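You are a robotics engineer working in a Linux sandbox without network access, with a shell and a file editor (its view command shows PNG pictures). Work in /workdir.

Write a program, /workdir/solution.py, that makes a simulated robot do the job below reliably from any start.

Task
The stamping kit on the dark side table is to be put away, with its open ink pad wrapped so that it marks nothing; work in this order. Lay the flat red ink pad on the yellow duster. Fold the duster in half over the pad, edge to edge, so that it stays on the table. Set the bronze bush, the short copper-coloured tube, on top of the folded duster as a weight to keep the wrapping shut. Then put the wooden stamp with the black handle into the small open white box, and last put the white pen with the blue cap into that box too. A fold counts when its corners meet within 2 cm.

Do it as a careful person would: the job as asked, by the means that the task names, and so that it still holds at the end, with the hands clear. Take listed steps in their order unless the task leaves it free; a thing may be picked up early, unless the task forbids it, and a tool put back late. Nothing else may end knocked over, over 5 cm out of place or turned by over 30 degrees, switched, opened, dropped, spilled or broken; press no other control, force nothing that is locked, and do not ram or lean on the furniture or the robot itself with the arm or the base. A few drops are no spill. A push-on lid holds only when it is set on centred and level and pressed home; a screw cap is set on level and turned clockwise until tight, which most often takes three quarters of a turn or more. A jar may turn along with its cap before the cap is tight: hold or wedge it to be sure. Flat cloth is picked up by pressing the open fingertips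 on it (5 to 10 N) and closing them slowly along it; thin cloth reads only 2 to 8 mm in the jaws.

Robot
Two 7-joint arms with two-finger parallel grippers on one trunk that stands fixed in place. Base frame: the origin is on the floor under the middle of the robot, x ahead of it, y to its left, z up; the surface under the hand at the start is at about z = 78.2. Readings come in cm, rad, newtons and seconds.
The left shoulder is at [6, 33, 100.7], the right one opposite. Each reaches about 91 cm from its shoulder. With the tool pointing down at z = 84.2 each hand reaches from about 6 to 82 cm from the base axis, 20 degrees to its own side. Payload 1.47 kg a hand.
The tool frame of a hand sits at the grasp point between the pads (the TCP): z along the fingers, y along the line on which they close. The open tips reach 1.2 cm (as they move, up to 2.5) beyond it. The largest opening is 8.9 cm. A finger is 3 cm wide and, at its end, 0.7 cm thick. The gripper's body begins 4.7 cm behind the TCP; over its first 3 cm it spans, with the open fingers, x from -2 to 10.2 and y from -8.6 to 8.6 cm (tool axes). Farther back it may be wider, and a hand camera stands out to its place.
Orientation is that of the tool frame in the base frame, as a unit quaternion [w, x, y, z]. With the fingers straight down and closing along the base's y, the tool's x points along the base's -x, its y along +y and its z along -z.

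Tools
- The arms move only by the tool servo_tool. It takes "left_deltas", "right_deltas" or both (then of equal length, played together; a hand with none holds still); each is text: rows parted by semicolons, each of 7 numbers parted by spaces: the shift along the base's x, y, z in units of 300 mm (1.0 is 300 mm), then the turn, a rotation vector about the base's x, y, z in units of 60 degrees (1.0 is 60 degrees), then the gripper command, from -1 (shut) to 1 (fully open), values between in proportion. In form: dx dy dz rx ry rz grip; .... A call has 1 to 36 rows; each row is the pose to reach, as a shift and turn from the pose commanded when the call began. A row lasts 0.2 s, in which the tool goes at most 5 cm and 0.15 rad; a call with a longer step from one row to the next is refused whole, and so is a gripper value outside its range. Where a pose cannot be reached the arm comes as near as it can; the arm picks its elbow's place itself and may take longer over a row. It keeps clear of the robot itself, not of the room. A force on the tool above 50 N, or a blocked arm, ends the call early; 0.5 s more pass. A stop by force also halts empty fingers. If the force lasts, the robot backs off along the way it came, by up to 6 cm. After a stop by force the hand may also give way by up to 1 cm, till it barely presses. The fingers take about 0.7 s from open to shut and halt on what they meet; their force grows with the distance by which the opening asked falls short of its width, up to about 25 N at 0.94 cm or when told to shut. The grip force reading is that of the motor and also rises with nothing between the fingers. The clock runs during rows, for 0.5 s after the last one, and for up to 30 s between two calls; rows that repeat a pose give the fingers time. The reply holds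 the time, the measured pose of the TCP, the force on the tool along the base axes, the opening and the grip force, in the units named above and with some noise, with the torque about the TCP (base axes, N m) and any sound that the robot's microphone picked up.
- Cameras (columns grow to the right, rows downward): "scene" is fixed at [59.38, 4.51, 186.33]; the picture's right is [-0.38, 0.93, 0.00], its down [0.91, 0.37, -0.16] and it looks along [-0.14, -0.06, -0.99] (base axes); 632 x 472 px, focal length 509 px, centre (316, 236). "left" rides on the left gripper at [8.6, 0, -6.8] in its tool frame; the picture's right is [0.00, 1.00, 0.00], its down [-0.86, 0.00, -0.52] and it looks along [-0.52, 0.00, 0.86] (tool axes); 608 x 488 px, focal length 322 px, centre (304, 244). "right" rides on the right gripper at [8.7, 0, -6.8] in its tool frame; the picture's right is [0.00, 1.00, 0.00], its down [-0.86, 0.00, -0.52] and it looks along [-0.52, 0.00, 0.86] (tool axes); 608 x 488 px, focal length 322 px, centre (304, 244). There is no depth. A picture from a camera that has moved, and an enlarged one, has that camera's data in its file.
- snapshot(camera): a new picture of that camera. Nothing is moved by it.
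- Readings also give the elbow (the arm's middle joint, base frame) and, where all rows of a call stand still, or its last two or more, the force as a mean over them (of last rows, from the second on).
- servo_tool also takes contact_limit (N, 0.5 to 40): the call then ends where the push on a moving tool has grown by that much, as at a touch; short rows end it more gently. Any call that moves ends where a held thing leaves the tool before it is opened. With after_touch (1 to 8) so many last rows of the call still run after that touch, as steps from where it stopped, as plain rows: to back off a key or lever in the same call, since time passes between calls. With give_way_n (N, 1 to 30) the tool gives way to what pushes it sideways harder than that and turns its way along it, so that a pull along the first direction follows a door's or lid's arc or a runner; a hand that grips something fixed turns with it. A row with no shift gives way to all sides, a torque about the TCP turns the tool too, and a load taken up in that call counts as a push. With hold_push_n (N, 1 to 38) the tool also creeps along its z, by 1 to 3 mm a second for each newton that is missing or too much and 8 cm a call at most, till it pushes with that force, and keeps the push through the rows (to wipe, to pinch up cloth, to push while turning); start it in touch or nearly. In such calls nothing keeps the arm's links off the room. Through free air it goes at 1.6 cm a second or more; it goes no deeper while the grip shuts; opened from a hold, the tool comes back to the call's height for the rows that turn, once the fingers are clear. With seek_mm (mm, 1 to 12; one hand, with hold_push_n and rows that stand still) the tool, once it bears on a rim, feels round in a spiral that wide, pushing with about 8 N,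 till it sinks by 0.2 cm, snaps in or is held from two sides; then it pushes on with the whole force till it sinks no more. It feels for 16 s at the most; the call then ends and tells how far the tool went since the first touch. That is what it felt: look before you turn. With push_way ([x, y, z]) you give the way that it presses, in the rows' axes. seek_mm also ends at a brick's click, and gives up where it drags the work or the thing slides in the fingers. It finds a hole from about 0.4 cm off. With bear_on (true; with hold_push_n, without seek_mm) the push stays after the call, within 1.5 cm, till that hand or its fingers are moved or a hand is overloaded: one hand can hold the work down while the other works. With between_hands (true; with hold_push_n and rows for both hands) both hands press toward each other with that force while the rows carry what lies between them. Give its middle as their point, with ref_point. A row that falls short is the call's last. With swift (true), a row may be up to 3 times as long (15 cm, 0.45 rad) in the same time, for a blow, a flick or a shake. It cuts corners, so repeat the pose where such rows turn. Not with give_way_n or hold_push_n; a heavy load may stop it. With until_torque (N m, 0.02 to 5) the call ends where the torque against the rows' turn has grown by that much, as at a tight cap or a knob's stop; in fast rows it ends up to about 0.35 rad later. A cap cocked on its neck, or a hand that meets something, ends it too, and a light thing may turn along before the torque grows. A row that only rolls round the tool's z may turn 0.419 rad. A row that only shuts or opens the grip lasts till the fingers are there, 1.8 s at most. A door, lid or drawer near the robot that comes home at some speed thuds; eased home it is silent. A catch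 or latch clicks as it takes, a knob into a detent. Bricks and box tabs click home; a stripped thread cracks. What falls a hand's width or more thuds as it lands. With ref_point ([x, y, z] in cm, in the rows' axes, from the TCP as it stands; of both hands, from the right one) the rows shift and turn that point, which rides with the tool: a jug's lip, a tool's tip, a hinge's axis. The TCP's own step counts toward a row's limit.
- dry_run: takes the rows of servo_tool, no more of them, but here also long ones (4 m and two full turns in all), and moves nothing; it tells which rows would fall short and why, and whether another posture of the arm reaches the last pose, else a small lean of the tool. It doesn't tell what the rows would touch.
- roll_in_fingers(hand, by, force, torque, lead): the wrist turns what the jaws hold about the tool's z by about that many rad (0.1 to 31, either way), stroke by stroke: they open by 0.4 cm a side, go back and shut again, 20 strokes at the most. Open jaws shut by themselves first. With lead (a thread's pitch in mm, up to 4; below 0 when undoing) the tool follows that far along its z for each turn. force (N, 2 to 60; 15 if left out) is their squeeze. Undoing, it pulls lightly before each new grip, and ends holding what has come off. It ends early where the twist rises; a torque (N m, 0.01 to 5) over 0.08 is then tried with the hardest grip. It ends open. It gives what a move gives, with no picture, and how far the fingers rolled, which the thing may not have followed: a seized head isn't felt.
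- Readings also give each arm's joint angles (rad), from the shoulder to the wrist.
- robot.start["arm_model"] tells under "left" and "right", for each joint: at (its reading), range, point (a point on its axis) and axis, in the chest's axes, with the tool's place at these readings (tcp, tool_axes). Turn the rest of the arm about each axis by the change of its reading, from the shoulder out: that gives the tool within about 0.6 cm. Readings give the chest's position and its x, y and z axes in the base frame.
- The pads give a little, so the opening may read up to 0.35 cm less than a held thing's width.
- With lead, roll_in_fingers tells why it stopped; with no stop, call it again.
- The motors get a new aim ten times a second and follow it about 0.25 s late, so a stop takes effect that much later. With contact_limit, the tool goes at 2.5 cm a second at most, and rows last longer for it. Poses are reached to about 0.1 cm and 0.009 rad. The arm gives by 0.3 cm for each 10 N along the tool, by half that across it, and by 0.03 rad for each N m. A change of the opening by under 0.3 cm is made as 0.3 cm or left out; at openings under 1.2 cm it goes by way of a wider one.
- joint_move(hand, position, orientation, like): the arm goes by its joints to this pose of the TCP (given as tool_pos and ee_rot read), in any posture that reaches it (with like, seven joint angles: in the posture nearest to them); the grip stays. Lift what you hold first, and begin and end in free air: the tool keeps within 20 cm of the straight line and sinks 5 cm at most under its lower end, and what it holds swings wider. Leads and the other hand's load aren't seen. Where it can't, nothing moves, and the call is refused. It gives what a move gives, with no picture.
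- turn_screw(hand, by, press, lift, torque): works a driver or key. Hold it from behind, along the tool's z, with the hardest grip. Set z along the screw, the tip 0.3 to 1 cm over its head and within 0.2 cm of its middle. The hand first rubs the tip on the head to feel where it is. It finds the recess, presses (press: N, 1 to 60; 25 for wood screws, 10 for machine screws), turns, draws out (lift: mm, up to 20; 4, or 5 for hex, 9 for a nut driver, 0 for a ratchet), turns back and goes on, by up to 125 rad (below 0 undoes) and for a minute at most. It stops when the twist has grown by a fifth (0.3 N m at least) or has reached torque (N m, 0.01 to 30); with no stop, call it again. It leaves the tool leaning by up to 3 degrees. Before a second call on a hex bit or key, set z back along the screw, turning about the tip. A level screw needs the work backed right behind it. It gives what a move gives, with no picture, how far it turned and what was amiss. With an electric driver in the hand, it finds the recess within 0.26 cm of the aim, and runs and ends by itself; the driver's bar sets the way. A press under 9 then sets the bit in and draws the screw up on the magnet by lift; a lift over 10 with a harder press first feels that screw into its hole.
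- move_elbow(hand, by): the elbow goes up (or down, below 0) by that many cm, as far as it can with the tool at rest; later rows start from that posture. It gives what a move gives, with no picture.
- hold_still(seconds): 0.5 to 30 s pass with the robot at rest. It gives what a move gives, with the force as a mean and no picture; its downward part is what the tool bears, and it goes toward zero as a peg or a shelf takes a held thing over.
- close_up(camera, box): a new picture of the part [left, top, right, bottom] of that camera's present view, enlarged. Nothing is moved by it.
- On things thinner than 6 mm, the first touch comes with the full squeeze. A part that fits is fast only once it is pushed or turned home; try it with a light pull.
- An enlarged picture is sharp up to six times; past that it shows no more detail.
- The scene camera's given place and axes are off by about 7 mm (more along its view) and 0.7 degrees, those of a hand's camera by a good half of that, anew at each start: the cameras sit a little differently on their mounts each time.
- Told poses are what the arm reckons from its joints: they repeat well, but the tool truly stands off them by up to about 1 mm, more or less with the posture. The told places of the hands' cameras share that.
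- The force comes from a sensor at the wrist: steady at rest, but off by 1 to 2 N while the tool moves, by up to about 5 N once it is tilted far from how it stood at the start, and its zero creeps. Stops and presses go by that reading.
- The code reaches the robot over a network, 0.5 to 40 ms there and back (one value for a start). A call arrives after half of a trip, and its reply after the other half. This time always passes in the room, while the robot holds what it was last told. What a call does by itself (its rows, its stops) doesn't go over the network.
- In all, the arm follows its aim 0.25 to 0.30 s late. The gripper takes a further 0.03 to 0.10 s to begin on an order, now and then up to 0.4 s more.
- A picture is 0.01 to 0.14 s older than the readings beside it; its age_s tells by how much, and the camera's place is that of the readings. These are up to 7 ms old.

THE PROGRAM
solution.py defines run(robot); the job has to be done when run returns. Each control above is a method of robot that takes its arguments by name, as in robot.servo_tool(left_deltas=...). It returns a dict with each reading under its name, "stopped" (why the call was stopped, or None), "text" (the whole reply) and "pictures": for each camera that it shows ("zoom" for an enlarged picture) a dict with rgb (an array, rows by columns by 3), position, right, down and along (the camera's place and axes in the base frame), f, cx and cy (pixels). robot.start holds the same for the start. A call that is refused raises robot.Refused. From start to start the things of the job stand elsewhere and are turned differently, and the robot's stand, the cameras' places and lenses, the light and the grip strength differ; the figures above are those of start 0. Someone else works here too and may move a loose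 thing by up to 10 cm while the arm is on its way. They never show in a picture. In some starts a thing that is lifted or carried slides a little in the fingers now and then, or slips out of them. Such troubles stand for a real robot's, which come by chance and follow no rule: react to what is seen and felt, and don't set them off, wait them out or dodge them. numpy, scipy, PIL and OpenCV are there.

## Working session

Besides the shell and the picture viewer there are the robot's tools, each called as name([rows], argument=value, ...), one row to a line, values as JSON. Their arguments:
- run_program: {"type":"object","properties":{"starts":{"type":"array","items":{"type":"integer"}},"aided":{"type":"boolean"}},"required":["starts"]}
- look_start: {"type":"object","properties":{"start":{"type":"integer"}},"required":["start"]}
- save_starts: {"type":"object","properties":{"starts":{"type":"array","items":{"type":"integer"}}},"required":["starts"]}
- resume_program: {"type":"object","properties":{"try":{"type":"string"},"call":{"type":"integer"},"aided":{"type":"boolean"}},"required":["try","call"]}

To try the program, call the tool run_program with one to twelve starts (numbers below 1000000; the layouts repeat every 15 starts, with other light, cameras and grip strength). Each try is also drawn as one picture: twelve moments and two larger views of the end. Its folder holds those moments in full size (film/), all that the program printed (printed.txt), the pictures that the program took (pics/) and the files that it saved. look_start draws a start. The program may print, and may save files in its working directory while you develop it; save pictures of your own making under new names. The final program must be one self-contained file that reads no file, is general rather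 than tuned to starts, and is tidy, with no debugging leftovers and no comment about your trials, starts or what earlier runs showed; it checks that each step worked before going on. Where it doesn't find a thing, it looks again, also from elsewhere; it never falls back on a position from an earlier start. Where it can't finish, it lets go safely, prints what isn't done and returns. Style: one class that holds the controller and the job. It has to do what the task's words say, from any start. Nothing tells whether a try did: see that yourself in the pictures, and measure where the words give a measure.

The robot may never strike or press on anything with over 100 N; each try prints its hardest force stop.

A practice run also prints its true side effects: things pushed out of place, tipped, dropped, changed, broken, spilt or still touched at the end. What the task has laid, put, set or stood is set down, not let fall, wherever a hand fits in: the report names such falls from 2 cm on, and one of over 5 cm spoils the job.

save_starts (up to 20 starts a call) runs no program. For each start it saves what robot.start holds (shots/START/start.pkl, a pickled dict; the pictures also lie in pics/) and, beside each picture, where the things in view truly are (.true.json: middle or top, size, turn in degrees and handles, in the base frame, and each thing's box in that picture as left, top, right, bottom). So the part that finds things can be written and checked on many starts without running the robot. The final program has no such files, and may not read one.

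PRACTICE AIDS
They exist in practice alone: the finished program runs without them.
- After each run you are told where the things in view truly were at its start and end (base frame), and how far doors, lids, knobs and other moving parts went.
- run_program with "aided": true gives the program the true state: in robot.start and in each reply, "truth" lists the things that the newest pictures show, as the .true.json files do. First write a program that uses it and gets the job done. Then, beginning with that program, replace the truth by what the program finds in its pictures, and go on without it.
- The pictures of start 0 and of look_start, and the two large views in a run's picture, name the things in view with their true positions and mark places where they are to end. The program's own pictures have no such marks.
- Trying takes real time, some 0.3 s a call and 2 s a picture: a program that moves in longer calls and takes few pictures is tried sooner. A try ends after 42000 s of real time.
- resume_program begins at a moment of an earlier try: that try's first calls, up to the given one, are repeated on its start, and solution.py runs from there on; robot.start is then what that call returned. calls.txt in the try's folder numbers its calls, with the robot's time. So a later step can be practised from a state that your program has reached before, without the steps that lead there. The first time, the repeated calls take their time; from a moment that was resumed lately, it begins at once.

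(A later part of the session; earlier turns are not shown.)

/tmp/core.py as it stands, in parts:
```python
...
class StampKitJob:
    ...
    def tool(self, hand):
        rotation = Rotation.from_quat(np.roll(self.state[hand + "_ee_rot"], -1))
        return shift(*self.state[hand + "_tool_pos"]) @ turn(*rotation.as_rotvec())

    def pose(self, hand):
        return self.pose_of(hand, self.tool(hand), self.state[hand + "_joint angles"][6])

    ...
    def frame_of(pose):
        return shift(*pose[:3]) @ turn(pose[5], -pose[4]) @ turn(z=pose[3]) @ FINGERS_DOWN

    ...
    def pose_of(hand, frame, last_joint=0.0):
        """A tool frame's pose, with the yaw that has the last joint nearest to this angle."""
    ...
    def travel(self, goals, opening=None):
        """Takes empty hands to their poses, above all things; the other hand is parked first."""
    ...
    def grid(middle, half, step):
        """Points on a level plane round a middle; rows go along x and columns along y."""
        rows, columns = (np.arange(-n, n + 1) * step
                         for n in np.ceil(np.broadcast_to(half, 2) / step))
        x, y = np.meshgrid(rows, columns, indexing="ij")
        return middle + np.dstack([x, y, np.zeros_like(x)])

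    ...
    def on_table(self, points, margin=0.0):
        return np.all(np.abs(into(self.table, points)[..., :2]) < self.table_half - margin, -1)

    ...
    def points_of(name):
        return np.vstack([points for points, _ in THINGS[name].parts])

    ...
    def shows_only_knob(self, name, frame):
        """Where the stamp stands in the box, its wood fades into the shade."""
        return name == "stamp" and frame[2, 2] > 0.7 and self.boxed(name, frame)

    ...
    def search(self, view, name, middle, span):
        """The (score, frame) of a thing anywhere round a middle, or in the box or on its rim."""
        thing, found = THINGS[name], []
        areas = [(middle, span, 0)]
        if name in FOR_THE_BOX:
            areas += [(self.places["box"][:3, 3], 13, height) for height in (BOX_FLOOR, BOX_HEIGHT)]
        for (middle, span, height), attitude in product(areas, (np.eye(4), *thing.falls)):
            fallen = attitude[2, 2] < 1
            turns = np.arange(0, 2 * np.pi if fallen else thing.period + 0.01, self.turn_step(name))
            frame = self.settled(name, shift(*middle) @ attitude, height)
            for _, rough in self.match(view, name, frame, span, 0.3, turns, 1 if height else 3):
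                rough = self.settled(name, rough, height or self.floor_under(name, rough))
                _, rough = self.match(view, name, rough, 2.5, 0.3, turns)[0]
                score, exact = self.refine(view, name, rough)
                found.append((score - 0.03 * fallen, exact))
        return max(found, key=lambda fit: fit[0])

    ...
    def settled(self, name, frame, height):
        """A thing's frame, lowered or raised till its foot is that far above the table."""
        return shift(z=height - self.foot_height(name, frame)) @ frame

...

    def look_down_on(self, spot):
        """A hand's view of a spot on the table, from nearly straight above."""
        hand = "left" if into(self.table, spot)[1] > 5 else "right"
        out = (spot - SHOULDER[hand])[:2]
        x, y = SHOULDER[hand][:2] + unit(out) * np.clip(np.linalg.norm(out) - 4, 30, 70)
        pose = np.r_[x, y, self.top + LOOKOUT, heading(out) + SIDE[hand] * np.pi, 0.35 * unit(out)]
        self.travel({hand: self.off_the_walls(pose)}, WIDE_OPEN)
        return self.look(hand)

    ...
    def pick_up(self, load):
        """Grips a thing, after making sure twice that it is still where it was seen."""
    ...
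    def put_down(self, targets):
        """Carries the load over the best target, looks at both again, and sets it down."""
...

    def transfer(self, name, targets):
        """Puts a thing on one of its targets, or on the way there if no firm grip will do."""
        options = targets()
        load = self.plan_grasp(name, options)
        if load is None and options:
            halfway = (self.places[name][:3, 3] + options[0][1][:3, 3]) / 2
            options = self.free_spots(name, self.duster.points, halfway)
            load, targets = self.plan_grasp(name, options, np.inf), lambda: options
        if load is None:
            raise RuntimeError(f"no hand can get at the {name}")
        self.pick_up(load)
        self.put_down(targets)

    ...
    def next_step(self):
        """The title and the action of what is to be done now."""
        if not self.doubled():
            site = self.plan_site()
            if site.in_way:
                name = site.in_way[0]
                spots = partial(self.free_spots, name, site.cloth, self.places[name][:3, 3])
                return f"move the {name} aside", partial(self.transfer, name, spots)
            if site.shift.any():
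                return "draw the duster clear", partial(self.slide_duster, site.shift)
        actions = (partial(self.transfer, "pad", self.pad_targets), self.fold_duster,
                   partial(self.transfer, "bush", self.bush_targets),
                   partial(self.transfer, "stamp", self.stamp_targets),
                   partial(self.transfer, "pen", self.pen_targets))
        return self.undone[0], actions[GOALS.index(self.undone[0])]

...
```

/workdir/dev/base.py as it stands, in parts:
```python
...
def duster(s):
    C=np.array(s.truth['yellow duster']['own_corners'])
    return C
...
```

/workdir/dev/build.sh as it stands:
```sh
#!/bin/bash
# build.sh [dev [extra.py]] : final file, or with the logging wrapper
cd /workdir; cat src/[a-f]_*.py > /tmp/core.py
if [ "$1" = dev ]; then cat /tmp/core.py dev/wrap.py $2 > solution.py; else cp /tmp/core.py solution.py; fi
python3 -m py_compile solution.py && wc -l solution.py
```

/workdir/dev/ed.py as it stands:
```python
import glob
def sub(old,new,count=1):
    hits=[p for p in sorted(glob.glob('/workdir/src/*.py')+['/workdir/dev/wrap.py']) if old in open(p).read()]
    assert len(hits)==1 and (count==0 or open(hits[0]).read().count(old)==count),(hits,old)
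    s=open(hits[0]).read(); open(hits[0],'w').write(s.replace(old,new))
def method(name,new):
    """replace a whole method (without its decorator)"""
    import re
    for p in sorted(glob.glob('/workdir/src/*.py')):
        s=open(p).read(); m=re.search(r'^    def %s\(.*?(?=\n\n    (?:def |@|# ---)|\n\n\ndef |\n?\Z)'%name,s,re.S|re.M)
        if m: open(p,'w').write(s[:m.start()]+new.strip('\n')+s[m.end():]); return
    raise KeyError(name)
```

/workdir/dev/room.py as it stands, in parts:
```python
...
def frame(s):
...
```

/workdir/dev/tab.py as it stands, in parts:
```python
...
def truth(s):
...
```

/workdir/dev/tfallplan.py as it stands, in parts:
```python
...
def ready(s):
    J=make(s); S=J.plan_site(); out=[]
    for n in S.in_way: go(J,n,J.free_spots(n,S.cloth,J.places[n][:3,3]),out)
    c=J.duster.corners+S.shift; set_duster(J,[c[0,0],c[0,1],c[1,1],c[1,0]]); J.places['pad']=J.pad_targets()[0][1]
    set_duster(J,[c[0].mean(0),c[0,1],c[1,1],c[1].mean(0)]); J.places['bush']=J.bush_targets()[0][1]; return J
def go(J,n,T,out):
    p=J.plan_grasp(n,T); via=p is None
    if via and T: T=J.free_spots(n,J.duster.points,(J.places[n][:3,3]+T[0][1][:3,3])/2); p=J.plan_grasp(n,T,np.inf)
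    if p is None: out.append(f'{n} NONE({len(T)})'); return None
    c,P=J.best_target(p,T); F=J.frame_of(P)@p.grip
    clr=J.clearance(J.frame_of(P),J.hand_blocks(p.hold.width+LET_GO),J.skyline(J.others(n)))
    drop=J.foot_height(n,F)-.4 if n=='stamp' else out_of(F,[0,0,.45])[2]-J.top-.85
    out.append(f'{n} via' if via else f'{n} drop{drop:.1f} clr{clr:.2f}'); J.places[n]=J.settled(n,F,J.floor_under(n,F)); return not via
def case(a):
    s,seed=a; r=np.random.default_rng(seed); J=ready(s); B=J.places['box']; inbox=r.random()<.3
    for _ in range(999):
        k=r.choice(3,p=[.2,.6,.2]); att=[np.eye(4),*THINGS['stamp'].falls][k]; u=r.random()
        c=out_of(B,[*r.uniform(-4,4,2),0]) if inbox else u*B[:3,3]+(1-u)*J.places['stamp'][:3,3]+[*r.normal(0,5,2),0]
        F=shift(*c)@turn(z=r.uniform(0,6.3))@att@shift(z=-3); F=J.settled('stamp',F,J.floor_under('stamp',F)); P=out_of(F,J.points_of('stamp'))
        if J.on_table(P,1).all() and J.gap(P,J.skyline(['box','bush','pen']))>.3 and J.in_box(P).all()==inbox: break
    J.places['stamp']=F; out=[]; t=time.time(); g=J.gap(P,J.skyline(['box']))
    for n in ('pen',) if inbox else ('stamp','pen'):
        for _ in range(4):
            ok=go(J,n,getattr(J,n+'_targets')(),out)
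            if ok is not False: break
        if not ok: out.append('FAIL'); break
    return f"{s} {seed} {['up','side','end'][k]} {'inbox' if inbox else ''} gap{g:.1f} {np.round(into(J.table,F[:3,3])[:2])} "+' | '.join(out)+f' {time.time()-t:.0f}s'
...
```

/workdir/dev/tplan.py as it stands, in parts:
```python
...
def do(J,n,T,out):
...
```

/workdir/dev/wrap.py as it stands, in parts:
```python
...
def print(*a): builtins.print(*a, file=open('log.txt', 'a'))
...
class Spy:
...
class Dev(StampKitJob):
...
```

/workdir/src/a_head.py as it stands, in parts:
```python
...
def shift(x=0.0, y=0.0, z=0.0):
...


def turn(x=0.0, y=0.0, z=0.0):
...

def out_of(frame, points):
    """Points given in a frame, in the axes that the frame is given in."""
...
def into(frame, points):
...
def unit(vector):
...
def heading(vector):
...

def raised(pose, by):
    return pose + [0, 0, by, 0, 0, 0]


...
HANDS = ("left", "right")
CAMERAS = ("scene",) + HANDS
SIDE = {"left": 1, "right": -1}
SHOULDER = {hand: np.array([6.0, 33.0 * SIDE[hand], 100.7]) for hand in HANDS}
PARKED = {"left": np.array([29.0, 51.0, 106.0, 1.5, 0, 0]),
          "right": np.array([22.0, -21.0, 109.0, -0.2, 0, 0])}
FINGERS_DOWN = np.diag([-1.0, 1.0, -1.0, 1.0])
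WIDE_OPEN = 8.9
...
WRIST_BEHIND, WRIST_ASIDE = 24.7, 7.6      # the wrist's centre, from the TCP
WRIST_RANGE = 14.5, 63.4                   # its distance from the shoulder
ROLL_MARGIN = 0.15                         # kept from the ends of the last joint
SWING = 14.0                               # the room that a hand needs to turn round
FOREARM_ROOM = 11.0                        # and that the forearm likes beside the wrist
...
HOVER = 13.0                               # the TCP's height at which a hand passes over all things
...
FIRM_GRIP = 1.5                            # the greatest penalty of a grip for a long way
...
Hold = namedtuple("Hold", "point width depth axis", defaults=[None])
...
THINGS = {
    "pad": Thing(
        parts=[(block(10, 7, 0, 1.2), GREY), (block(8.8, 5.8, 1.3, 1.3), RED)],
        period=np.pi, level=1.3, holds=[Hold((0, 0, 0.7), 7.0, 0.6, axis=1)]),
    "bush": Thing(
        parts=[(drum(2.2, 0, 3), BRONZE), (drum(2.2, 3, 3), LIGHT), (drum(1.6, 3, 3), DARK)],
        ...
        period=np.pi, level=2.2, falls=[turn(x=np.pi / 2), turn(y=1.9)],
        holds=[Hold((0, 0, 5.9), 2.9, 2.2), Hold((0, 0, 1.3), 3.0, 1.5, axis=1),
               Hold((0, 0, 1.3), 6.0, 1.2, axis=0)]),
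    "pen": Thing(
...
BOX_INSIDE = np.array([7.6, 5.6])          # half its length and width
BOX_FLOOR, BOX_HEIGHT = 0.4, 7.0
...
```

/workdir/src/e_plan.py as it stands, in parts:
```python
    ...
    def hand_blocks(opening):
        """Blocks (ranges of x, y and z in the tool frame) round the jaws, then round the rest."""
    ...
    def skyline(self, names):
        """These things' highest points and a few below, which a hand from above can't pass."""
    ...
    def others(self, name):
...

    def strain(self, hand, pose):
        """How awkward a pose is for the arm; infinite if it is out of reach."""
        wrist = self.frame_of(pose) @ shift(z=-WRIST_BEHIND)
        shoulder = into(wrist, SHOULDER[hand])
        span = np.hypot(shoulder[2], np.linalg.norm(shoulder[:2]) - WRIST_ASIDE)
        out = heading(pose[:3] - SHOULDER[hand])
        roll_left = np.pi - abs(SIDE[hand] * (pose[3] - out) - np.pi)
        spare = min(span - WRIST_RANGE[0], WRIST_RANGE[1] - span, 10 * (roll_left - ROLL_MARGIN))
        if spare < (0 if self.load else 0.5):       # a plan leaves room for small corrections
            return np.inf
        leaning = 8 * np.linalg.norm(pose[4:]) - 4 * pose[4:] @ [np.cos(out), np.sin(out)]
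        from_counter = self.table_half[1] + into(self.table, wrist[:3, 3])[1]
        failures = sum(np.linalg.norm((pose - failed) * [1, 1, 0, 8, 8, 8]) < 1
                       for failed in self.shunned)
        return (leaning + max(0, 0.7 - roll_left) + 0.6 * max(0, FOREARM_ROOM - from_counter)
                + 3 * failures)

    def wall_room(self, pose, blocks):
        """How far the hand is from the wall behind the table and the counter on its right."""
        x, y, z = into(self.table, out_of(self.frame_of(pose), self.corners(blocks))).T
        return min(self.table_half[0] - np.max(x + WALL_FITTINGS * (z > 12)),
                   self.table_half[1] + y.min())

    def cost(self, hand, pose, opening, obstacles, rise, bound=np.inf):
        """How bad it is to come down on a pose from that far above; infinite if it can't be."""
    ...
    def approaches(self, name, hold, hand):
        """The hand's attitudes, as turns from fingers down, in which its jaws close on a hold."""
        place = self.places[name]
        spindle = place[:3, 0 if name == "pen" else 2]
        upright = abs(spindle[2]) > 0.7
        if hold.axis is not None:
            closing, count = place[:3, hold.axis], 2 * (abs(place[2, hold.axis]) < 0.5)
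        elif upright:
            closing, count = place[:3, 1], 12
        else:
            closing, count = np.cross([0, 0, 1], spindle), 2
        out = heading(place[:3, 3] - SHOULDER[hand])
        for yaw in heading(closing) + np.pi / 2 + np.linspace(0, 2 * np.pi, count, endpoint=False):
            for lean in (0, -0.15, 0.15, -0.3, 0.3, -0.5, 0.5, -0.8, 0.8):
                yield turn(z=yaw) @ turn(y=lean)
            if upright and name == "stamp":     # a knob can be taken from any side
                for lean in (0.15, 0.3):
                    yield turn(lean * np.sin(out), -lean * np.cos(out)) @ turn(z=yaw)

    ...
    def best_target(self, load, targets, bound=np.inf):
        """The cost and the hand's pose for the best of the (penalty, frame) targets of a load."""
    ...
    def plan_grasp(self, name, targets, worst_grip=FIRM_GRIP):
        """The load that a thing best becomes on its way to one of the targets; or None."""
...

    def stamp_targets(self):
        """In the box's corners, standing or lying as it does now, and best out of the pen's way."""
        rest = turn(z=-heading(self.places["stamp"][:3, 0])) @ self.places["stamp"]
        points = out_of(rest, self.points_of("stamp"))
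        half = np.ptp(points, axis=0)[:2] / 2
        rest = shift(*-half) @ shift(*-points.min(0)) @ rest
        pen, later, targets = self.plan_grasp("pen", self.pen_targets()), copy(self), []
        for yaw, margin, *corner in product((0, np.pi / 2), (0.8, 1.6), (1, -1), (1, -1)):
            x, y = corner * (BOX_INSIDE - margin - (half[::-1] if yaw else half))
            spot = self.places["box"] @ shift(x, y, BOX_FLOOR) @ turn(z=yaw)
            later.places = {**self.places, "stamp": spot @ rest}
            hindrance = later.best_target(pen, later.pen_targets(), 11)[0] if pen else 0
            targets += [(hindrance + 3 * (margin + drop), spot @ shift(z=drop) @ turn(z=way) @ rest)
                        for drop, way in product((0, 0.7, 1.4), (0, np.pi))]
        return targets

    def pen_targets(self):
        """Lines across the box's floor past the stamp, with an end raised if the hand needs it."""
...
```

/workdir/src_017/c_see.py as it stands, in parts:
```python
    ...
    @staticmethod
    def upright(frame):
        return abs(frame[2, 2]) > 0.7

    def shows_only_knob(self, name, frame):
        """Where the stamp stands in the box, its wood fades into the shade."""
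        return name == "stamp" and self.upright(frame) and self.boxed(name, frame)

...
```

```bash
cd /workdir && python3 - <<'E'
import sys; sys.path.insert(0,'dev')
from ed import *
sub('''        holds=[Hold((0, 0, 5.9), 2.9, 2.2), Hold((0, 0, 1.3), 3.0, 1.5, axis=1),
               Hold((0, 0, 1.3), 6.0, 1.2, axis=0)]),''','''        holds=[Hold((0, 0, 5.9), 2.9, 2.2), Hold((0, 0, 1.3), 6.0, 0.5, axis=0),
               *(Hold((x, 0, 1.3), 3.0, 1.0, axis=1) for x in (-1.5, 1.5)),
               *(Hold((x, 0, 1.1), 2.2, 0.5, axis=2) for x in (-2.6, 2.6))]),''')
sub('''abs(place[2, hold.axis]) < 0.5)''','''abs(place[2, hold.axis]) < 0.2)''')
method('free_spots','''
    def free_spots(self, name, keep_off, like):
        """Targets on the bare table, clear of some points, the better the nearer to a frame."""
        resting = shift(-like[0, 3], -like[1, 3], -self.top) @ self.settled(name, like, 0)
        shape = self.points_of(name)[::3]
        trees = [(cKDTree(points[:, :2]), room) for points, room in (
            (self.skyline(self.others(name)), 3.5), (self.skyline(["box"]), 8.0),
            (self.paper, 1.5), (keep_off, 5.0))]
        spots = out_of(self.table, self.grid([0, 0, 0], self.table_half - 8, 3.0).reshape(-1, 3))
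        targets = []
        for spot, yaw in product(spots, np.arange(-3, 5) * np.pi / 4):
            target = shift(*spot) @ turn(z=yaw) @ resting
            points = out_of(target, shape)
            if self.on_table(points, 3).all() and all(
                    tree.query(points[:, :2])[0].min() > room for tree, room in trees):
                # A fallen thing is easiest to stand up with its top toward the shoulder.
                averted = 1 + target[:2, 2] @ unit((spot - SHOULDER[self.hand_for(spot)])[:2])
                way = np.linalg.norm((spot - like[:3, 3])[:2])
                targets.append((0.15 * way + 0.3 * abs(yaw) + 8 * averted, target))
        return targets

    def standing_targets(self):
        """The fallen stamp's, tipped up by a right angle; if still aslant, it rocks upright."""
        place = self.places["stamp"]
        hinge = unit(np.cross(place[:3, 2], [0, 0, 1])) @ place[:3, :3]
        return self.free_spots("stamp", self.duster.points, place @ turn(*np.pi / 2 * hinge))
''')
method('stamp_targets','''
    def stamp_targets(self):
        """Standing in the box's corners, and best out of the pen's way."""
        half = self.points_of("stamp")[:, :2].max(0)
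        pen, later, targets = self.plan_grasp("pen", self.pen_targets()), copy(self), []
        for yaw, margin, *corner in product((0, np.pi / 2), (0.8, 1.6), (1, -1), (1, -1)):
            x, y = corner * (BOX_INSIDE - margin - (half[::-1] if yaw else half))
            spot = self.places["box"] @ shift(x, y, BOX_FLOOR) @ turn(z=yaw)
            later.places = {**self.places, "stamp": spot}
            hindrance = later.best_target(pen, later.pen_targets(), 11)[0] if pen else 0
            targets += [(hindrance + 3 * margin, spot @ turn(z=way)) for way in (0, np.pi)]
        return targets
''')
method('transfer','''
    def transfer(self, name, targets, worst_grip=FIRM_GRIP):
        """Puts a thing on one of its targets, or on the way there if no good grip will do."""
        options = targets()
        load = self.plan_grasp(name, options, worst_grip)
        if load is None and options:
            halfway = shift(*(options[0][1] - self.places[name])[:3, 3] / 2) @ self.places[name]
            options = self.free_spots(name, self.duster.points, halfway)
            load, targets = self.plan_grasp(name, options, np.inf), lambda: options
        if load is None:
            raise RuntimeError(f"no hand can get at the {name}")
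        self.pick_up(load)
        self.put_down(targets)
''')
sub('''site.cloth, self.places[name][:3, 3])''','''site.cloth, self.places[name])''')
sub('''        actions = (partial(self.transfer, "pad"''','''        if "stamp" in self.undone[0] and self.places["stamp"][2, 2] < 0.7:
            return "stand the stamp up", partial(
                self.transfer, "stamp", self.standing_targets, np.inf)
        actions = (partial(self.transfer, "pad"''')
sub('''        hand = "left" if into(self.table, spot)[1] > 5 else "right"
''','''        hand = self.hand_for(spot)
''')
sub('''    def look_down_on(self, spot):''','''    def hand_for(self, spot):
        return "left" if into(self.table, spot)[1] > 5 else "right"

    def look_down_on(self, spot):''')
sub('''        spare = min(span - WRIST_RANGE[0], WRIST_RANGE[1] - span, 10 * (roll_left - ROLL_MARGIN))
''','''        outward, sideways, _ = into(turn(z=out), [*pose[4:], 0])
        lean = np.hypot(outward, sideways)
        spare = min(span - WRIST_RANGE[0], WRIST_RANGE[1] - span, 10 * min(
            roll_left - ROLL_MARGIN, MOST_LEAN - lean, MOST_SIDE_LEAN - abs(sideways)))
''')
sub('''        leaning = 8 * np.linalg.norm(pose[4:]) - 4 * pose[4:] @ [np.cos(out), np.sin(out)]
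''','')
sub('''        return (leaning + max(0, 0.7 - roll_left) + 0.6 * max(0, FOREARM_ROOM - from_counter)
                + 3 * failures)''','''        return (8 * lean - 4 * outward + max(0, 0.7 - roll_left)
                + 0.6 * max(0, FOREARM_ROOM - from_counter) + 3 * failures)''')
sub('''SWING = 14.0 ''','''MOST_LEAN, MOST_SIDE_LEAN = 0.95, 0.6      # of the hand, in all and out of the arm's plane
SWING = 14.0 ''')
E
dev/build.sh; sed -i 's/J.free_spots(n,S.cloth,J.places\[n\]\[:3,3\])/J.free_spots(n,S.cloth,J.places[n])/' dev/tplan.py dev/tfallplan.py; python3 - <<'E'
s=open('/workdir/dev/tfallplan.py').read()
s=s.replace("def go(J,n,T,out):\n    p=J.plan_grasp(n,T)","def go(J,n,T,out,up=False):\n    p=J.plan_grasp(n,T,np.inf if up else FIRM_GRIP)")
s=s.replace("(J.places[n][:3,3]+T[0][1][:3,3])/2)","shift(*(T[0][1]-J.places[n])[:3,3]/2)@J.places[n])")
s=s.replace("    out.append(f'{n} via' if","    if up and not via: out.append(f'UP {p.hand[0]} {p.hold.point} {p.origin[[0,1,3,4,5]]} {P[[0,1,3,4,5]]}'); J.places[n]=shift(*F[:2,3],J.top)@turn(z=heading(F[:3,0])); return False\n    out.append(f'{n} via' if")
s=s.replace("ok=go(J,n,getattr(J,n+'_targets')(),out)","up=n=='stamp' and J.places[n][2,2]<.7; ok=go(J,n,getattr(J,('standing' if up else n)+'_targets')(),out,up)").replace("range(4):","range(5):")
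open('/workdir/dev/tfallplan.py','w').write(s)
E
timeout 570 python3 dev/tfallplan.py 0:70 > /tmp/fp.txt; wc -l /tmp/fp.txt; grep -E 'FAIL|UP' /tmp/fp.txt | tr -s ' ' | sed 's/| stamp drop.* \([0-9]*s\)/\1/'
```

```text
1370 solution.py
68 /tmp/fp.txt
0 0 side gap6.1 [ -4. -31.] stamp via | stamp via | stamp via | stamp via | stamp via | FAIL 19s
7 1 end gap2.6 [ 4. -25.] stamp via | stamp via | stamp via | stamp via | stamp via | FAIL 13s
28 4 end gap22.6 [-19. -8.] stamp via | stamp via | stamp via | stamp via | stamp via | FAIL 24s
52 5 side gap5.4 [ -0. -26.] UP r (0, 0, 5.9) [ 41.93 -27.46 -3.74 0.66 -0.45] [ 43.38 -34.22 -0.6 0.64 -0.44] 11s
127 6 side gap2.0 [ -2. -26.] stamp via | stamp via | stamp via | stamp via | stamp via | FAIL 32s
142 7 end gap2.3 [ 4. -26.] stamp via | stamp via | stamp via | stamp via | stamp via | FAIL 15s
160 8 side gap4.6 [ -2. -23.] stamp via | stamp via | stamp via | stamp via | stamp via | FAIL 25s
10 10 side gap3.8 [ 4. -32.] stamp via | stamp via | stamp via | stamp via | stamp via | FAIL 24s
34 13 side gap2.4 [ -1. -26.] stamp via | stamp via | stamp via | stamp via | stamp via | FAIL 30s
70 14 side gap14.3 [ -6. -35.] stamp via | stamp via | stamp via | stamp via | stamp via | FAIL 18s
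132 15 end gap14.4 [-10. -28.] stamp via | stamp via | stamp via | stamp via | stamp via | FAIL 17s
147 16 side gap19.7 [-14. -26.] stamp via | stamp via | stamp via | stamp via | stamp via | FAIL 26s
175 17 side gap5.9 [ -3. -31.] stamp via | UP r (0, 0, 5.9) [ 51.68 -28.6 -3.11 0.8 0.02] [ 56.18 -33.4 -0.76 0.56 -0.53] 25s
6 18 side gap11.8 [-12. -17.] UP l (0, 0, 5.9) [ 31.11 -19.27 1.98 0.32 -0.73] [ 32.41 -22.73 -0.37 0.72 -0.28] 13s
13 19 end gap18.3 [-7. -7.] stamp via | stamp via | stamp via | stamp via | stamp via | FAIL 24s
27 21 side gap16.3 [-15. -23.] UP r (0, 0, 5.9) [ 44.62 -28.82 -0.33 -0.76 0.26] [ 43.53 -29.18 -0.33 0.73 -0.25] 19s
124 23 side gap10.2 [ -3. -22.] stamp via | stamp via | stamp via | stamp via | stamp via | FAIL 41s
139 24 end gap7.0 [ 0. -19.] stamp via | UP r (-1.5, 0, 1.3) [ 45.84 -22.28 -5.72 0.68 0.42] [ 46.22 -20.37 -3.37 0.75 -0.17] 32s
9 27 side gap10.1 [-16. -25.] stamp via | UP l (0, 0, 5.9) [ 29.1 -33.21 2.62 0.69 -0.4 ] [ 33.37 -38.51 -0.52 0.67 -0.38] 13s
16 28 end gap2.4 [ -1. -19.] UP l (0, 0, 5.9) [ 50.41 -17.54 2.17 0.45 -0.66] [ 42.56 -22.7 4.52 -0.15 -0.76] 9s
19 37 side gap6.7 [ 4. -31.] stamp via | UP r (0, 0, 5.9) [ 42.65 -23.34 -2.71 0.73 0.33] [ 46.82 -20.31 -0.36 0.72 -0.27] 30s
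26 38 end gap8.9 [ -6. -23.] UP r (-1.5, 0, 1.3) [ 46.3 -27.46 -2.29 -0.53 -0.6 ] [ 42.89 -30.93 -3.08 0.77 0.05] 14s
122 40 side gap7.0 [ -2. -30.] stamp via | stamp via | stamp via | stamp via | stamp via | FAIL 20s
137 41 side gap3.3 [ 2. -37.] stamp via | UP l (0, 0, 5.9) [ 32.22 -39.96 2.2 0.47 -0.65] [ 36.03 -43.42 4.56 -0.12 -0.76] 13s
152 42 side gap3.0 [ 7. -28.] UP r (0, 0, 5.9) [ 45.88 -42.2 -3.08 0.8 0.05] [ 41. -41.54 -0.72 0.58 -0.51] 21s
1 43 side gap10.5 [-14. -21.] stamp via | stamp via | stamp via | stamp via | stamp via | FAIL 32s
15 45 end gap0.5 [ 5. -31.] stamp NONE(578) | FAIL 1s
29 47 side gap7.7 [-17. -30.] stamp via | stamp via | stamp via | stamp via | stamp via | FAIL 24s
55 48 side gap3.3 [ 1. -21.] stamp via | stamp via | stamp via | stamp via | stamp via | FAIL 25s
130 49 side gap18.0 [-11. -27.] stamp via | UP l (0, 0, 5.9) [ 27.42 -43.4 2.44 0.61 -0.52] [ 31.94 -45.87 4.8 0.07 -0.77] 16s
145 50 end gap12.4 [ -4. -20.] stamp via | UP r (0, 0, 5.9) [ 48.81 -32. -2.99 0.79 0.12] [ 54.99 -31.5 -0.64 0.62 -0.46] 27s
167 51 side gap6.7 [ -2. -36.] stamp via | UP l (0, 0, 5.9) [ 28.92 -39.89 2.27 0.51 -0.61] [ 32.95 -43.1 4.63 -0.07 -0.77] 14s
4 52 side gap5.8 [ 1. -23.] stamp via | stamp via | stamp via | stamp via | stamp via | FAIL 31s
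25 55 side gap23.2 [-16. -26.] stamp via | stamp via | stamp via | stamp via | stamp via | FAIL 25s
37 56 side gap10.7 [ -7. -26.] stamp via | stamp via | stamp via | stamp via | stamp via | FAIL 23s
133 58 end gap19.8 [-16. -18.] UP r (0, 0, 5.9) [ 40.07 -20.31 -5.4 -0.51 -0.62] [ 40.33 -20.72 -5.4 0.49 0.6 ] 18s
148 59 end gap17.9 [-13. -18.] UP r (0, 0, 5.9) [ 42.63 -19.45 -5.27 -0.43 -0.68] [ 40.27 -20.67 -5.27 0.41 0.65] 18s
0 60 side gap2.7 [ -5. -30.] stamp via | stamp via | stamp via | stamp via | stamp via | FAIL 27s
7 61 side gap1.5 [ 2. -25.] stamp via | UP r (0, 0, 5.9) [ 52.91 -23.69 -3.35 0.78 -0.17] [ 42.25 -20.81 -5.71 0.65 0.42] 14s
21 63 end gap9.5 [-11. -20.] stamp via | stamp via | stamp via | stamp via | stamp via | FAIL 21s
28 64 side gap20.5 [-9. -1.] stamp via | stamp via | stamp via | stamp via | stamp via | FAIL 34s
127 66 side gap1.5 [ 5. -31.] stamp via | stamp via | stamp via | stamp via | stamp via | FAIL 26s
```

```bash
cd /workdir && cat > /tmp/t.py <<'E'
import sys; sys.path.insert(0,'/workdir/dev')
from tfallplan import *
J=ready(0); J.load=None
print({k:(v['range']) for k,v in enumerate(J.robot.start['arm_model']['right']['joints'])} if 'joints' in J.robot.start['arm_model']['right'] else J.robot.start['arm_model']['right'])
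for lean in (.8,.5,-.5,-.77):
    row=[]
    for x in range(26,72,4):
        p=np.array([x,-28,J.top+(2 if lean>0 else 6),-np.pi,lean,0]); w=J.frame_of(p)@shift(z=-WRIST_BEHIND); s=into(w,SHOULDER['right']); span=np.hypot(s[2],np.linalg.norm(s[:2])-WRIST_ASIDE)
        row.append(f'{x}:{span:.0f}/{J.strain("right",p):.0f}')
    print(lean,*row)
E
python3 /tmp/t.py
```

```text
{'at': [1.17635, -0.6634, -0.46094, 2.05617, -0.28047, 1.69559, -2.37225], 'range': [[-3.05433, 3.05433], [-2.02458, 2.05949], [-3.05433, 3.05433], [-0.05236, 3.15905], [-3.05433, 3.05433], [-1.65806, 3.10669], [-3.05433, 3.05433]], 'point': [[6.0, -33.0, 0.0], [6.0, -33.0, 0.0], [-0.93, -49.66, 23.09], [2.65, -47.13, 25.98], [27.93, -25.65, 37.5], [27.93, -25.65, 37.5], [33.36, -20.4, 27.76]], 'axis': [[0.0, 0.0, 1.0], [-0.9232, 0.3842, 0.0], [-0.2366, -0.5685, 0.7879], [-0.6922, 0.6677, 0.2739], [0.7134, 0.6903, 0.1203], [-0.6953, 0.7187, -0.0009], [-0.0024, -0.0036, -1.0]], 'slides': [False, False, False, False, False, False, False], 'tcp': [33.33, -20.46, 12.78], 'tool_axes': [[-1.0, 0.0005, 0.0024], [0.0005, 1.0, -0.0036], [-0.0024, -0.0036, -1.0]]}
0.8 26:5/inf 30:7/inf 34:10/inf 38:13/inf 42:16/3 46:19/3 50:23/3 54:27/3 58:31/3 62:34/3 66:38/3 70:42/3
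0.5 26:3/inf 30:7/inf 34:10/inf 38:14/inf 42:18/2 46:22/2 50:26/2 54:30/2 58:34/2 62:38/2 66:42/2 70:46/2
-0.5 26:27/6 30:31/6 34:35/6 38:38/6 42:42/6 46:46/6 50:50/6 54:54/6 58:58/6 62:62/6 66:66/inf 70:70/inf
-0.77 26:33/9 30:37/9 34:41/9 38:44/9 42:48/9 46:52/9 50:56/9 54:60/9 58:64/inf 62:68/inf 66:72/inf 70:76/inf
```

```bash
cd /workdir && cat > /tmp/t.py <<'E'
import sys; sys.path.insert(0,'/workdir/dev')
from tfallplan import *
for s in (0,28,13,1):
    J=ready(s); J.load=None
    J.places['stamp']=J.settled('stamp',shift(*out_of(J.table,[-10,-25,0]))@turn(x=np.pi/2),0)
    T=J.free_spots('stamp',J.duster.points,J.places['stamp']); T=[t for t in T if t[1][0,2]<-.9]
    print(s,'table',J.table[:2,3],'box',J.places['box'][:2,3],'duster',J.duster.frame[:2,3],len(T),'knob x',np.unique(np.round([out_of(t[1],[0,0,5.9])[0] for t in T])))
E
python3 /tmp/t.py
```

```text
0 table [45.12 -6.05] box [ 53.4 -29.1] duster [44.2  -4.75] 65 knob x [24. 25. 27. 28. 30. 31. 33. 36. 39. 57. 60.]
28 table [50.32 -5.01] box [ 69.5 -28. ] duster [49.07 -0.8 ] 79 knob x [26. 27. 29. 30. 31. 32. 33. 34. 35. 36. 37. 38. 39. 40. 41. 42. 43. 44. 45. 46. 48. 61. 62. 63. 64. 65. 66.]
13 table [50.32 -5.01] box [ 69.5 -28.1] duster [49.07 -0.8 ] 79 knob x [26. 27. 29. 30. 31. 32. 33. 34. 35. 36. 37. 38. 39. 40. 41. 42. 43. 44. 45. 46. 48. 61. 62. 63. 64. 65. 66.]
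1 table [54.04 -3.7 ] box [ 62.4 -26.8] duster [54.54 -2.5 ] 68 knob x [32. 33. 34. 35. 36. 37. 38. 39. 40. 41. 44. 47. 62. 65. 68. 69.]
```

```bash
cd /workdir && python3 - <<'E'
import sys; sys.path.insert(0,'dev')
from ed import *
sub('''                # A fallen thing is easiest to stand up with its top toward the shoulder.
                averted = 1 + target[:2, 2] @ unit((spot - SHOULDER[self.hand_for(spot)])[:2])
''','')
sub(''' + 8 * averted, target))
        return targets
''',''', target))
        return targets

    def stopovers(self, name, goal):
        """Free spots toward a goal; for a fallen thing, ones at which a hand can tip it up."""
        place, hold = self.places[name], THINGS[name].holds[0]
        spots = self.free_spots(name, self.duster.points, shift(*(goal - place)[:3, 3] / 2) @ place)
        obstacles = self.skyline(self.others(name))

        def tipping(spot, hand):
            frame = (shift(*out_of(spot, hold.point) + [0, 0, 1.5]) @ turn(z=heading(spot[:3, 2]))
                     @ turn(y=TIPPING_LEAN) @ FINGERS_DOWN)
            return self.cost(hand, self.pose_of(hand, frame), WIDE_OPEN, obstacles, HOVER - 2)

        return spots if upright(place) else [
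            (penalty + min(tipping(spot, hand) for hand in HANDS), spot) for penalty, spot in spots]
''')
sub('''            halfway = shift(*(options[0][1] - self.places[name])[:3, 3] / 2) @ self.places[name]
            options = self.free_spots(name, self.duster.points, halfway)
''','''            options = self.stopovers(name, options[0][1])
''')
sub('''    def hand_for(self, spot):
        return "left" if into(self.table, spot)[1] > 5 else "right"

''','')
sub('''        hand = self.hand_for(spot)
''','''        hand = "left" if into(self.table, spot)[1] > 5 else "right"
''')
sub('''def raised(pose, by):''','''def upright(frame):
    return frame[2, 2] > 0.7


def raised(pose, by):''')
sub('''self.places["stamp"][2, 2] < 0.7:''','''not upright(self.places["stamp"]):''')
sub('''frame[2, 2] > 0.7 and self.boxed''','''upright(frame) and self.boxed''')
sub('''fallen = attitude[2, 2] < 1''','''fallen = not upright(attitude)''')
sub('''        upright = abs(spindle[2]) > 0.7
''','''        standing = spindle[2] > 0.7
''')
sub('''        elif upright:''','''        elif standing:''')
sub('''            if upright and name == "stamp":     #''','''            if standing and name == "stamp":    #''')
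sub('''-0.5, 0.5, -0.8, 0.8):''','''-0.5, 0.5, -TIPPING_LEAN, TIPPING_LEAN):''')
sub('''SWING = 14.0 ''','''TIPPING_LEAN = 0.8                         # with which it takes a thing to stand it up
ARMS_APART = 18.0                          # the least distance from a wrist to the parked hand
SWING = 14.0 ''')
method('strain','''
    def strain(self, hand, pose):
        """How awkward a pose is for the arm; infinite if it is out of reach."""
        wrist = self.frame_of(pose) @ shift(z=-WRIST_BEHIND)
        shoulder = into(wrist, SHOULDER[hand])
        span = np.hypot(shoulder[2], np.linalg.norm(shoulder[:2]) - WRIST_ASIDE)
        apart = np.linalg.norm(wrist[:2, 3] - PARKED[OTHER[hand]][:2])
        reach_left = min(span - WRIST_RANGE[0], WRIST_RANGE[1] - span, apart - ARMS_APART)
        out = heading(pose[:3] - SHOULDER[hand])
        roll_left = np.pi - abs(SIDE[hand] * (pose[3] - out) - np.pi)
        lean, way = np.linalg.norm(pose[4:]), heading(pose[4:]) - out
        outward, sideways = lean * np.cos(way), lean * np.sin(way)
        angle_left = min(roll_left - ROLL_MARGIN, MOST_LEAN - lean, MOST_SIDE_LEAN - abs(sideways))
        spare = 0 if self.load else 0.5             # a plan leaves room for small corrections
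        if min(reach_left, 10 * angle_left) < spare:
            return np.inf
        from_counter = self.table_half[1] + into(self.table, wrist[:3, 3])[1]
        failures = sum(np.linalg.norm((pose - failed) * [1, 1, 0, 8, 8, 8]) < 1
                       for failed in self.shunned)
        return (lean * (8 + max(0, 4 - reach_left)) - 4 * outward + 8 * sideways ** 2
                + max(0, 0.7 - roll_left) * (1 + 30 * lean ** 2)
                + 0.6 * max(0, FOREARM_ROOM - from_counter) + 3 * failures)
''')
sub('''SIDE = {"left": 1, "right": -1}
''','''SIDE = {"left": 1, "right": -1}
OTHER = {"left": "right", "right": "left"}
''')
E
dev/build.sh; sed -i 's/T=J.free_spots(n,J.duster.points,shift(\*(T\[0\]\[1\]-J.places\[n\])\[:3,3\]\/2)@J.places\[n\])/T=J.stopovers(n,T[0][1])/' dev/tfallplan.py; grep -c stopovers dev/tfallplan.py
timeout 570 python3 dev/tfallplan.py 0:70 > /tmp/fp.txt; wc -l /tmp/fp.txt; grep -E 'FAIL|UP' /tmp/fp.txt | tr -s ' ' | sed 's/| stamp drop.* \([0-9]*s\)/\1/; s/stamp //g; s/(0, 0, 5.9) //; s/gap[^]]*\]//'
```

```text
1388 solution.py
1
70 /tmp/fp.txt
0 0 side  via | UP r [26.77 3.45 -2.1 0.41 0.69] [27.17 10.22 -4.46 -0.19 0.75] 12s
7 1 end  via | UP r [ 52.88 -22.17 -3.11 0.8 0.03] [ 63.12 -37.13 -0.75 0.56 -0.53] 13s
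28 4 end  via | UP l [ 29.94 -16.46 1.76 0.15 -0.79] [ 62.99 -10.31 4.9 0.14 -0.76] 18s
52 5 side  UP r [ 41.93 -27.46 -3.74 0.66 -0.45] [ 39.97 -28.44 -0.6 0.64 -0.44] 10s
127 6 side  via | UP r [ 43. -24. -3.42 0.77 -0.22] [ 47.24 -22.27 -0.28 0.74 -0.21] 17s
142 7 end  via | UP l [ 41.34 -26.5 1.58 0. -0.8 ] [ 44.37 -32.65 4.72 0. -0.77] 12s
160 8 side  via | UP l [ 59.39 -27.42 2.31 0.54 -0.59] [ 63.07 -19.9 -0.05 0.77 -0.04] 28s
10 10 side  via | UP l [ 51.97 -28.5 1.95 0.3 -0.74] [ 59.41 -28.11 -0.4 0.71 -0.3 ] 26s
34 13 side  via | UP l [ 44.42 -21.18 1.8 0.18 -0.78] [ 53.18 -12.81 4.95 0.18 -0.75] 26s
70 14 side  via | UP l [ 46.44 -27.89 1.88 0.25 -0.76] [62.44 -3.46 5.03 0.24 -0.73] 17s
132 15 end  via | UP l [ 44.85 -29.9 1.71 0.11 -0.79] [ 55.8 -19.85 4.85 0.1 -0.76] 16s
147 16 side  via | UP l [ 30.19 -11.24 2.28 0.52 -0.61] [ 34.25 -14.41 4.63 -0.06 -0.77] 18s
175 17 side  via | UP l [ 56.06 -27.5 2.39 0.58 -0.55] [ 57.97 -23.98 4.74 0.02 -0.77] 27s
6 18 side  via | UP l [ 25.34 -18. 1.98 0.32 -0.73] [ 28.14 -19.23 4.34 -0.28 -0.72] 13s
13 19 end  via | UP l [ 36.4 -13.43 2.17 0.45 -0.66] [ 36.55 -19.1 4.52 -0.14 -0.76] 20s
27 21 side  UP r [ 44.62 -28.82 -0.33 -0.76 0.26] [ 51. -16.18 -0.33 0.73 -0.25] 15s
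124 23 side  via | UP l [ 44.43 -16.03 2.24 0.49 -0.63] [ 45.37 -19.69 4.59 -0.09 -0.77] 33s
139 24 end  via | UP l [ 45.43 -18.92 2.13 0.42 -0.68] [ 42.71 -27.99 4.49 -0.17 -0.75] 27s
9 27 side  via | UP l [ 28.5 -15.7 1.83 0.21 -0.77] [27.77 -8.89 -0.52 0.67 -0.38] 12s
16 28 end  UP l [ 50.41 -17.54 2.17 0.45 -0.66] [ 42.66 -25.7 4.52 -0.15 -0.76] 8s
19 37 side  via | UP l [ 46.28 -21.25 2. 0.33 -0.73] [33. -3.66 -0.36 0.72 -0.27] 27s
26 38 end  UP r (-1.5, 0, 1.3) [ 46.3 -27.46 -2.29 -0.53 -0.6 ] [ 42.89 -27.93 -3.08 0.77 0.05] 12s
122 40 side  via | UP l [ 42.57 -36.44 1.49 -0.06 -0.8 ] [ 42.52 -38.07 4.63 -0.06 -0.77] 22s
137 41 side  via | UP l [ 40.35 -33.2 1.42 -0.12 -0.79] [ 42.94 -35.1 4.56 -0.12 -0.76] 21s
152 42 side  UP r [ 45.88 -42.2 -3.08 0.8 0.05] [ 41.94 -32.59 -0.72 0.58 -0.51] 18s
1 43 side  via | UP l [ 42.65 -16.73 2.09 0.4 -0.69] [ 40.26 -26.81 4.45 -0.2 -0.74] 17s
15 45 end  NONE(578) | FAIL 1s
29 47 side  via | UP l [ 35.37 -15.01 2.02 0.35 -0.72] [32.35 -5.32 -0.34 0.73 -0.25] 17s
55 48 side  via | UP l [ 42.3 -36.09 1.45 -0.1 -0.79] [ 45.25 -34.96 4.59 -0.09 -0.76] 14s
130 49 side  via | UP l [ 44.29 -33.34 1.66 0.07 -0.8 ] [ 57.94 -24.05 4.8 0.07 -0.77] 17s
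145 50 end  via | UP r [ 49.07 -29.01 -2.99 0.79 0.12] [ 55.25 -28.51 -0.64 0.62 -0.46] 26s
167 51 side  via | UP l [ 42.62 -36.45 1.48 -0.07 -0.8 ] [ 42.53 -38.07 4.63 -0.07 -0.77] 21s
4 52 side  via | UP r [ 45.15 -21.39 -2.99 0.79 0.12] [ 50.94 -28.59 -0.64 0.62 -0.46] 28s
25 55 side  via | UP l [ 56.95 -26.73 2.19 0.47 -0.65] [ 48.5 -32.18 4.55 -0.13 -0.76] 29s
37 56 side  via | UP l [ 36.8 -20.52 1.76 0.15 -0.79] [ 40.47 -21.86 4.91 0.15 -0.76] 12s
133 58 end  UP r (-1.5, 0, 1.3) [ 38.17 -22.64 -2.26 -0.51 -0.62] [ 47.22 -23.42 -3.04 0.77 0.08] 14s
148 59 end  UP r (-1.5, 0, 1.3) [ 41.03 -21.99 -2.13 -0.43 -0.68] [ 47.26 -23.67 -2.92 0.75 0.17] 15s
0 60 side  via | UP r [27.71 3. -1.93 0.28 0.75] [25.53 8.03 0.42 0.7 0.32] 12s
7 61 side  via | UP r [ 52.91 -23.69 -3.35 0.78 -0.17] [ 38.64 -13.94 -0.21 0.75 -0.16] 15s
21 63 end  via | UP l [ 26.06 -18.07 1.87 0.24 -0.76] [27.35 -5.88 -0.49 0.68 -0.36] 13s
28 64 side  via | UP l [ 33.57 -13.27 2.1 0.41 -0.69] [ 34.04 -17.42 4.46 -0.19 -0.75] 20s
127 66 side  via | UP l [ 45.3 -28.89 1.77 0.16 -0.78] [ 48.99 -30.23 4.91 0.15 -0.76] 11s
160 68 end  via | UP l [ 57.78 -29.44 2.01 0.34 -0.72] [ 61.57 -25.9 -0.35 0.72 -0.26] 23s
3 69 side  UP r [ 56.03 -34.52 -2.71 0.73 0.34] [ 40.79 -19.51 -0.35 0.72 -0.27] 8s
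```

```bash
cd /workdir && cat > dev/x_lean.py <<'E'

def run(robot):
    spy = Spy(robot); J = spy.job = Dev(spy)
    t = spy.truth['side table top']; J.top = t['top'][2]
    J.table = shift(*t['top']) @ turn(z=np.radians(t['yaw'] + 180)) @ shift(-3, -1); J.table_half = np.array([26.7, 40.3])
    r = np.random.default_rng(int(robot.start['pictures']['scene']['rgb'].sum())); out = []
    J.travel({}); J.load = None
    for k in range(16):
        h = 'right' if k < 12 else 'left'
        while True:
            c = np.array([r.uniform(32, 58), r.uniform(-35, -5) if h == 'right' else r.uniform(-25, 10), J.top + 15]); way = r.uniform(0, 2 * np.pi); under = r.random() < .5
            p = J.pose_of(h, shift(*c) @ turn(z=way) @ turn(y=.8 if under else -.8) @ turn(z=np.pi) @ FINGERS_DOWN)
            globals()['MOST_SIDE_LEAN'] = 2
            if J.strain(h, p) < np.inf and J.wall_room(p, J.hand_blocks(4)) > 6: break
        msg = ''
        try: J.travel({h: p}, 4)
        except Exception as e: msg = str(e)
        out.append(dict(h=h, p=p, got=J.pose(h), T=J.tool(h), q=J.state[h + '_joint angles'], el=J.state[h + '_elbow'], msg=msg, under=under))
        try: J.travel({})
        except Exception as e: msg = str(e)
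        out[-1].update(back=J.pose(h), qb=J.state[h + '_joint angles'])
        pickle.dump(out, open('lean.pkl', 'wb'))
E
dev/build.sh dev dev/x_lean.py
```

```text
1477 solution.py
```

run_program(starts=[2,17,122,137], aided=true)

```text
start 2: the program ran to its end; ended at 240 s after 85 calls; force stops 0; side effects: none; picture: runs/037_start2/film.png
truly, at the start (base frame, cm): red ink pad middle [39.0, 12.7, 78.2], turned -99.0 degrees; yellow duster middle [54.1, -12.8, 77.7], its own corners [[66.6, -2.9, 77.7], [44.9, -0.2, 77.7], [42.1, -22.0, 77.7], [63.8, -24.7, 77.7]], 100% lying open; side table top top [51.3, -12.3, 77.6], turned 174.0 degrees; bronze bush middle [31.7, -28.4, 79.1], turned 166.0 degrees; paid stamp middle [43.3, -41.9, 81.5], turned -74.0 degrees; small white box middle [63.0, -39.7, 81.1], turned 100.0 degrees; ballpoint pen middle [31.3, -2.9, 78.0], turned 72.0 degrees; picking list middle [64.7, 11.5, 77.6], its own corners [[54.2, 18.8, 77.6], [54.3, 4.0, 77.6], [75.3, 4.2, 77.6], [75.2, 19.0, 77.6]], 100% lying open
truly, at the end (base frame, cm): red ink pad middle [39.0, 12.7, 78.2], turned -99.0 degrees; yellow duster middle [54.1, -12.8, 77.7], its own corners [[66.6, -2.9, 77.7], [44.9, -0.2, 77.7], [42.1, -22.0, 77.7], [63.8, -24.7, 77.7]], 100% lying open; side table top top [51.3, -12.3, 77.6], turned 174.0 degrees; bronze bush middle [31.7, -28.4, 79.1], turned 166.0 degrees; paid stamp middle [43.3, -41.9, 81.5], turned -74.0 degrees; small white box middle [63.0, -39.7, 81.1], turned 100.0 degrees; ballpoint pen middle [31.3, -2.9, 78.0], turned 72.0 degrees
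truly, parts that move: microwave door turns from 0 (shut) to 100 (open) degrees: 0 at the start, 0 to 0 on the way, 0 at the end

start 17: the program ran to its end; ended at 200 s after 71 calls; force stops 0; side effects: none; picture: runs/037_start17/film.png
truly, at the start (base frame, cm): red ink pad middle [39.0, 12.7, 79.4], turned -99.0 degrees; yellow duster middle [54.1, -12.8, 78.8], its own corners [[66.6, -2.9, 78.8], [44.9, -0.2, 78.9], [42.1, -22.0, 78.8], [63.8, -24.7, 78.9]], 100% lying open; side table top top [51.3, -12.3, 78.8], turned 174.0 degrees; bronze bush middle [31.7, -28.4, 80.3], turned 166.0 degrees; paid stamp middle [43.3, -41.9, 82.7], turned -74.0 degrees; small white box middle [63.0, -39.7, 82.3], turned 100.0 degrees; ballpoint pen middle [31.3, -2.9, 79.2], turned 72.0 degrees; picking list middle [64.7, 11.5, 78.8], its own corners [[54.2, 18.8, 78.8], [54.3, 4.0, 78.8], [75.3, 4.2, 78.8], [75.2, 19.0, 78.8]], 100% lying open
truly, at the end (base frame, cm): red ink pad middle [39.0, 12.7, 79.4], turned -99.0 degrees; yellow duster middle [54.1, -12.8, 78.8], its own corners [[66.6, -2.9, 78.8], [44.9, -0.2, 78.9], [42.1, -22.0, 78.8], [63.8, -24.7, 78.9]], 100% lying open; side table top top [51.3, -12.3, 78.8], turned 174.0 degrees; bronze bush middle [31.7, -28.4, 80.3], turned 166.0 degrees; paid stamp middle [43.3, -41.9, 82.7], turned -74.0 degrees; small white box middle [63.0, -39.7, 82.3], turned 100.0 degrees; ballpoint pen middle [31.3, -2.9, 79.2], turned 72.0 degrees

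start 122: the program ran to its end; ended at 193 s after 76 calls; force stops 0; side effects: none; picture: runs/037_start122/film.png
truly, at the start (base frame, cm): red ink pad middle [39.0, 12.7, 78.8], turned -99.0 degrees; yellow duster middle [54.1, -12.8, 78.2], its own corners [[66.6, -2.9, 78.3], [44.9, -0.2, 78.3], [42.1, -22.0, 78.3], [63.8, -24.7, 78.3]], 100% lying open; side table top top [51.3, -12.3, 78.2], turned 174.0 degrees; bronze bush middle [31.7, -28.3, 79.7], turned 166.0 degrees; paid stamp middle [43.3, -41.9, 82.1], turned -74.0 degrees; small white box middle [63.0, -39.6, 81.7], turned 100.0 degrees; ballpoint pen middle [31.3, -2.9, 78.6], turned 72.0 degrees; picking list middle [64.7, 11.5, 78.2], its own corners [[54.2, 18.9, 78.2], [54.3, 4.1, 78.2], [75.3, 4.2, 78.2], [75.2, 19.0, 78.2]], 100% lying open
truly, at the end (base frame, cm): red ink pad middle [39.0, 12.7, 78.8], turned -99.0 degrees; yellow duster middle [54.1, -12.8, 78.2], its own corners [[66.6, -2.9, 78.3], [44.9, -0.2, 78.3], [42.1, -22.0, 78.3], [63.8, -24.7, 78.3]], 100% lying open; side table top top [51.3, -12.3, 78.2], turned 174.0 degrees; bronze bush middle [31.7, -28.3, 79.7], turned 166.0 degrees; paid stamp middle [43.3, -41.9, 82.1], turned -74.0 degrees; small white box middle [63.0, -39.6, 81.7], turned 100.0 degrees; ballpoint pen middle [31.3, -2.9, 78.6], turned 72.0 degrees

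start 137: the program ran to its end; ended at 258 s after 87 calls; force stops 0; side effects: none; picture: runs/037_start137/film.png
truly, at the start (base frame, cm): red ink pad middle [39.0, 12.7, 78.4], turned -99.0 degrees; yellow duster middle [54.1, -12.8, 77.9], its own corners [[66.6, -2.9, 77.9], [44.9, -0.2, 77.9], [42.1, -22.0, 77.9], [63.8, -24.7, 77.9]], 100% lying open; side table top top [51.3, -12.3, 77.8], turned 174.0 degrees; bronze bush middle [31.7, -28.4, 79.3], turned 166.0 degrees; paid stamp middle [43.3, -41.9, 81.7], turned -74.0 degrees; small white box middle [63.0, -39.7, 81.3], turned 100.0 degrees; ballpoint pen middle [31.3, -2.9, 78.2], turned 72.0 degrees; picking list middle [64.7, 11.5, 77.8], its own corners [[54.2, 18.8, 77.8], [54.3, 4.0, 77.8], [75.3, 4.2, 77.8], [75.2, 19.0, 77.8]], 100% lying open
truly, at the end (base frame, cm): red ink pad middle [39.0, 12.7, 78.4], turned -99.0 degrees; yellow duster middle [54.1, -12.8, 77.9], its own corners [[66.6, -2.9, 77.9], [44.9, -0.2, 77.9], [42.1, -22.0, 77.9], [63.8, -24.7, 77.9]], 100% lying open; side table top top [51.3, -12.3, 77.8], turned 174.0 degrees; bronze bush middle [31.7, -28.4, 79.3], turned 166.0 degrees; paid stamp middle [43.3, -41.9, 81.7], turned -74.0 degrees; small white box middle [63.0, -39.7, 81.3], turned 100.0 degrees; ballpoint pen middle [31.3, -2.9, 78.2], turned 72.0 degrees
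```

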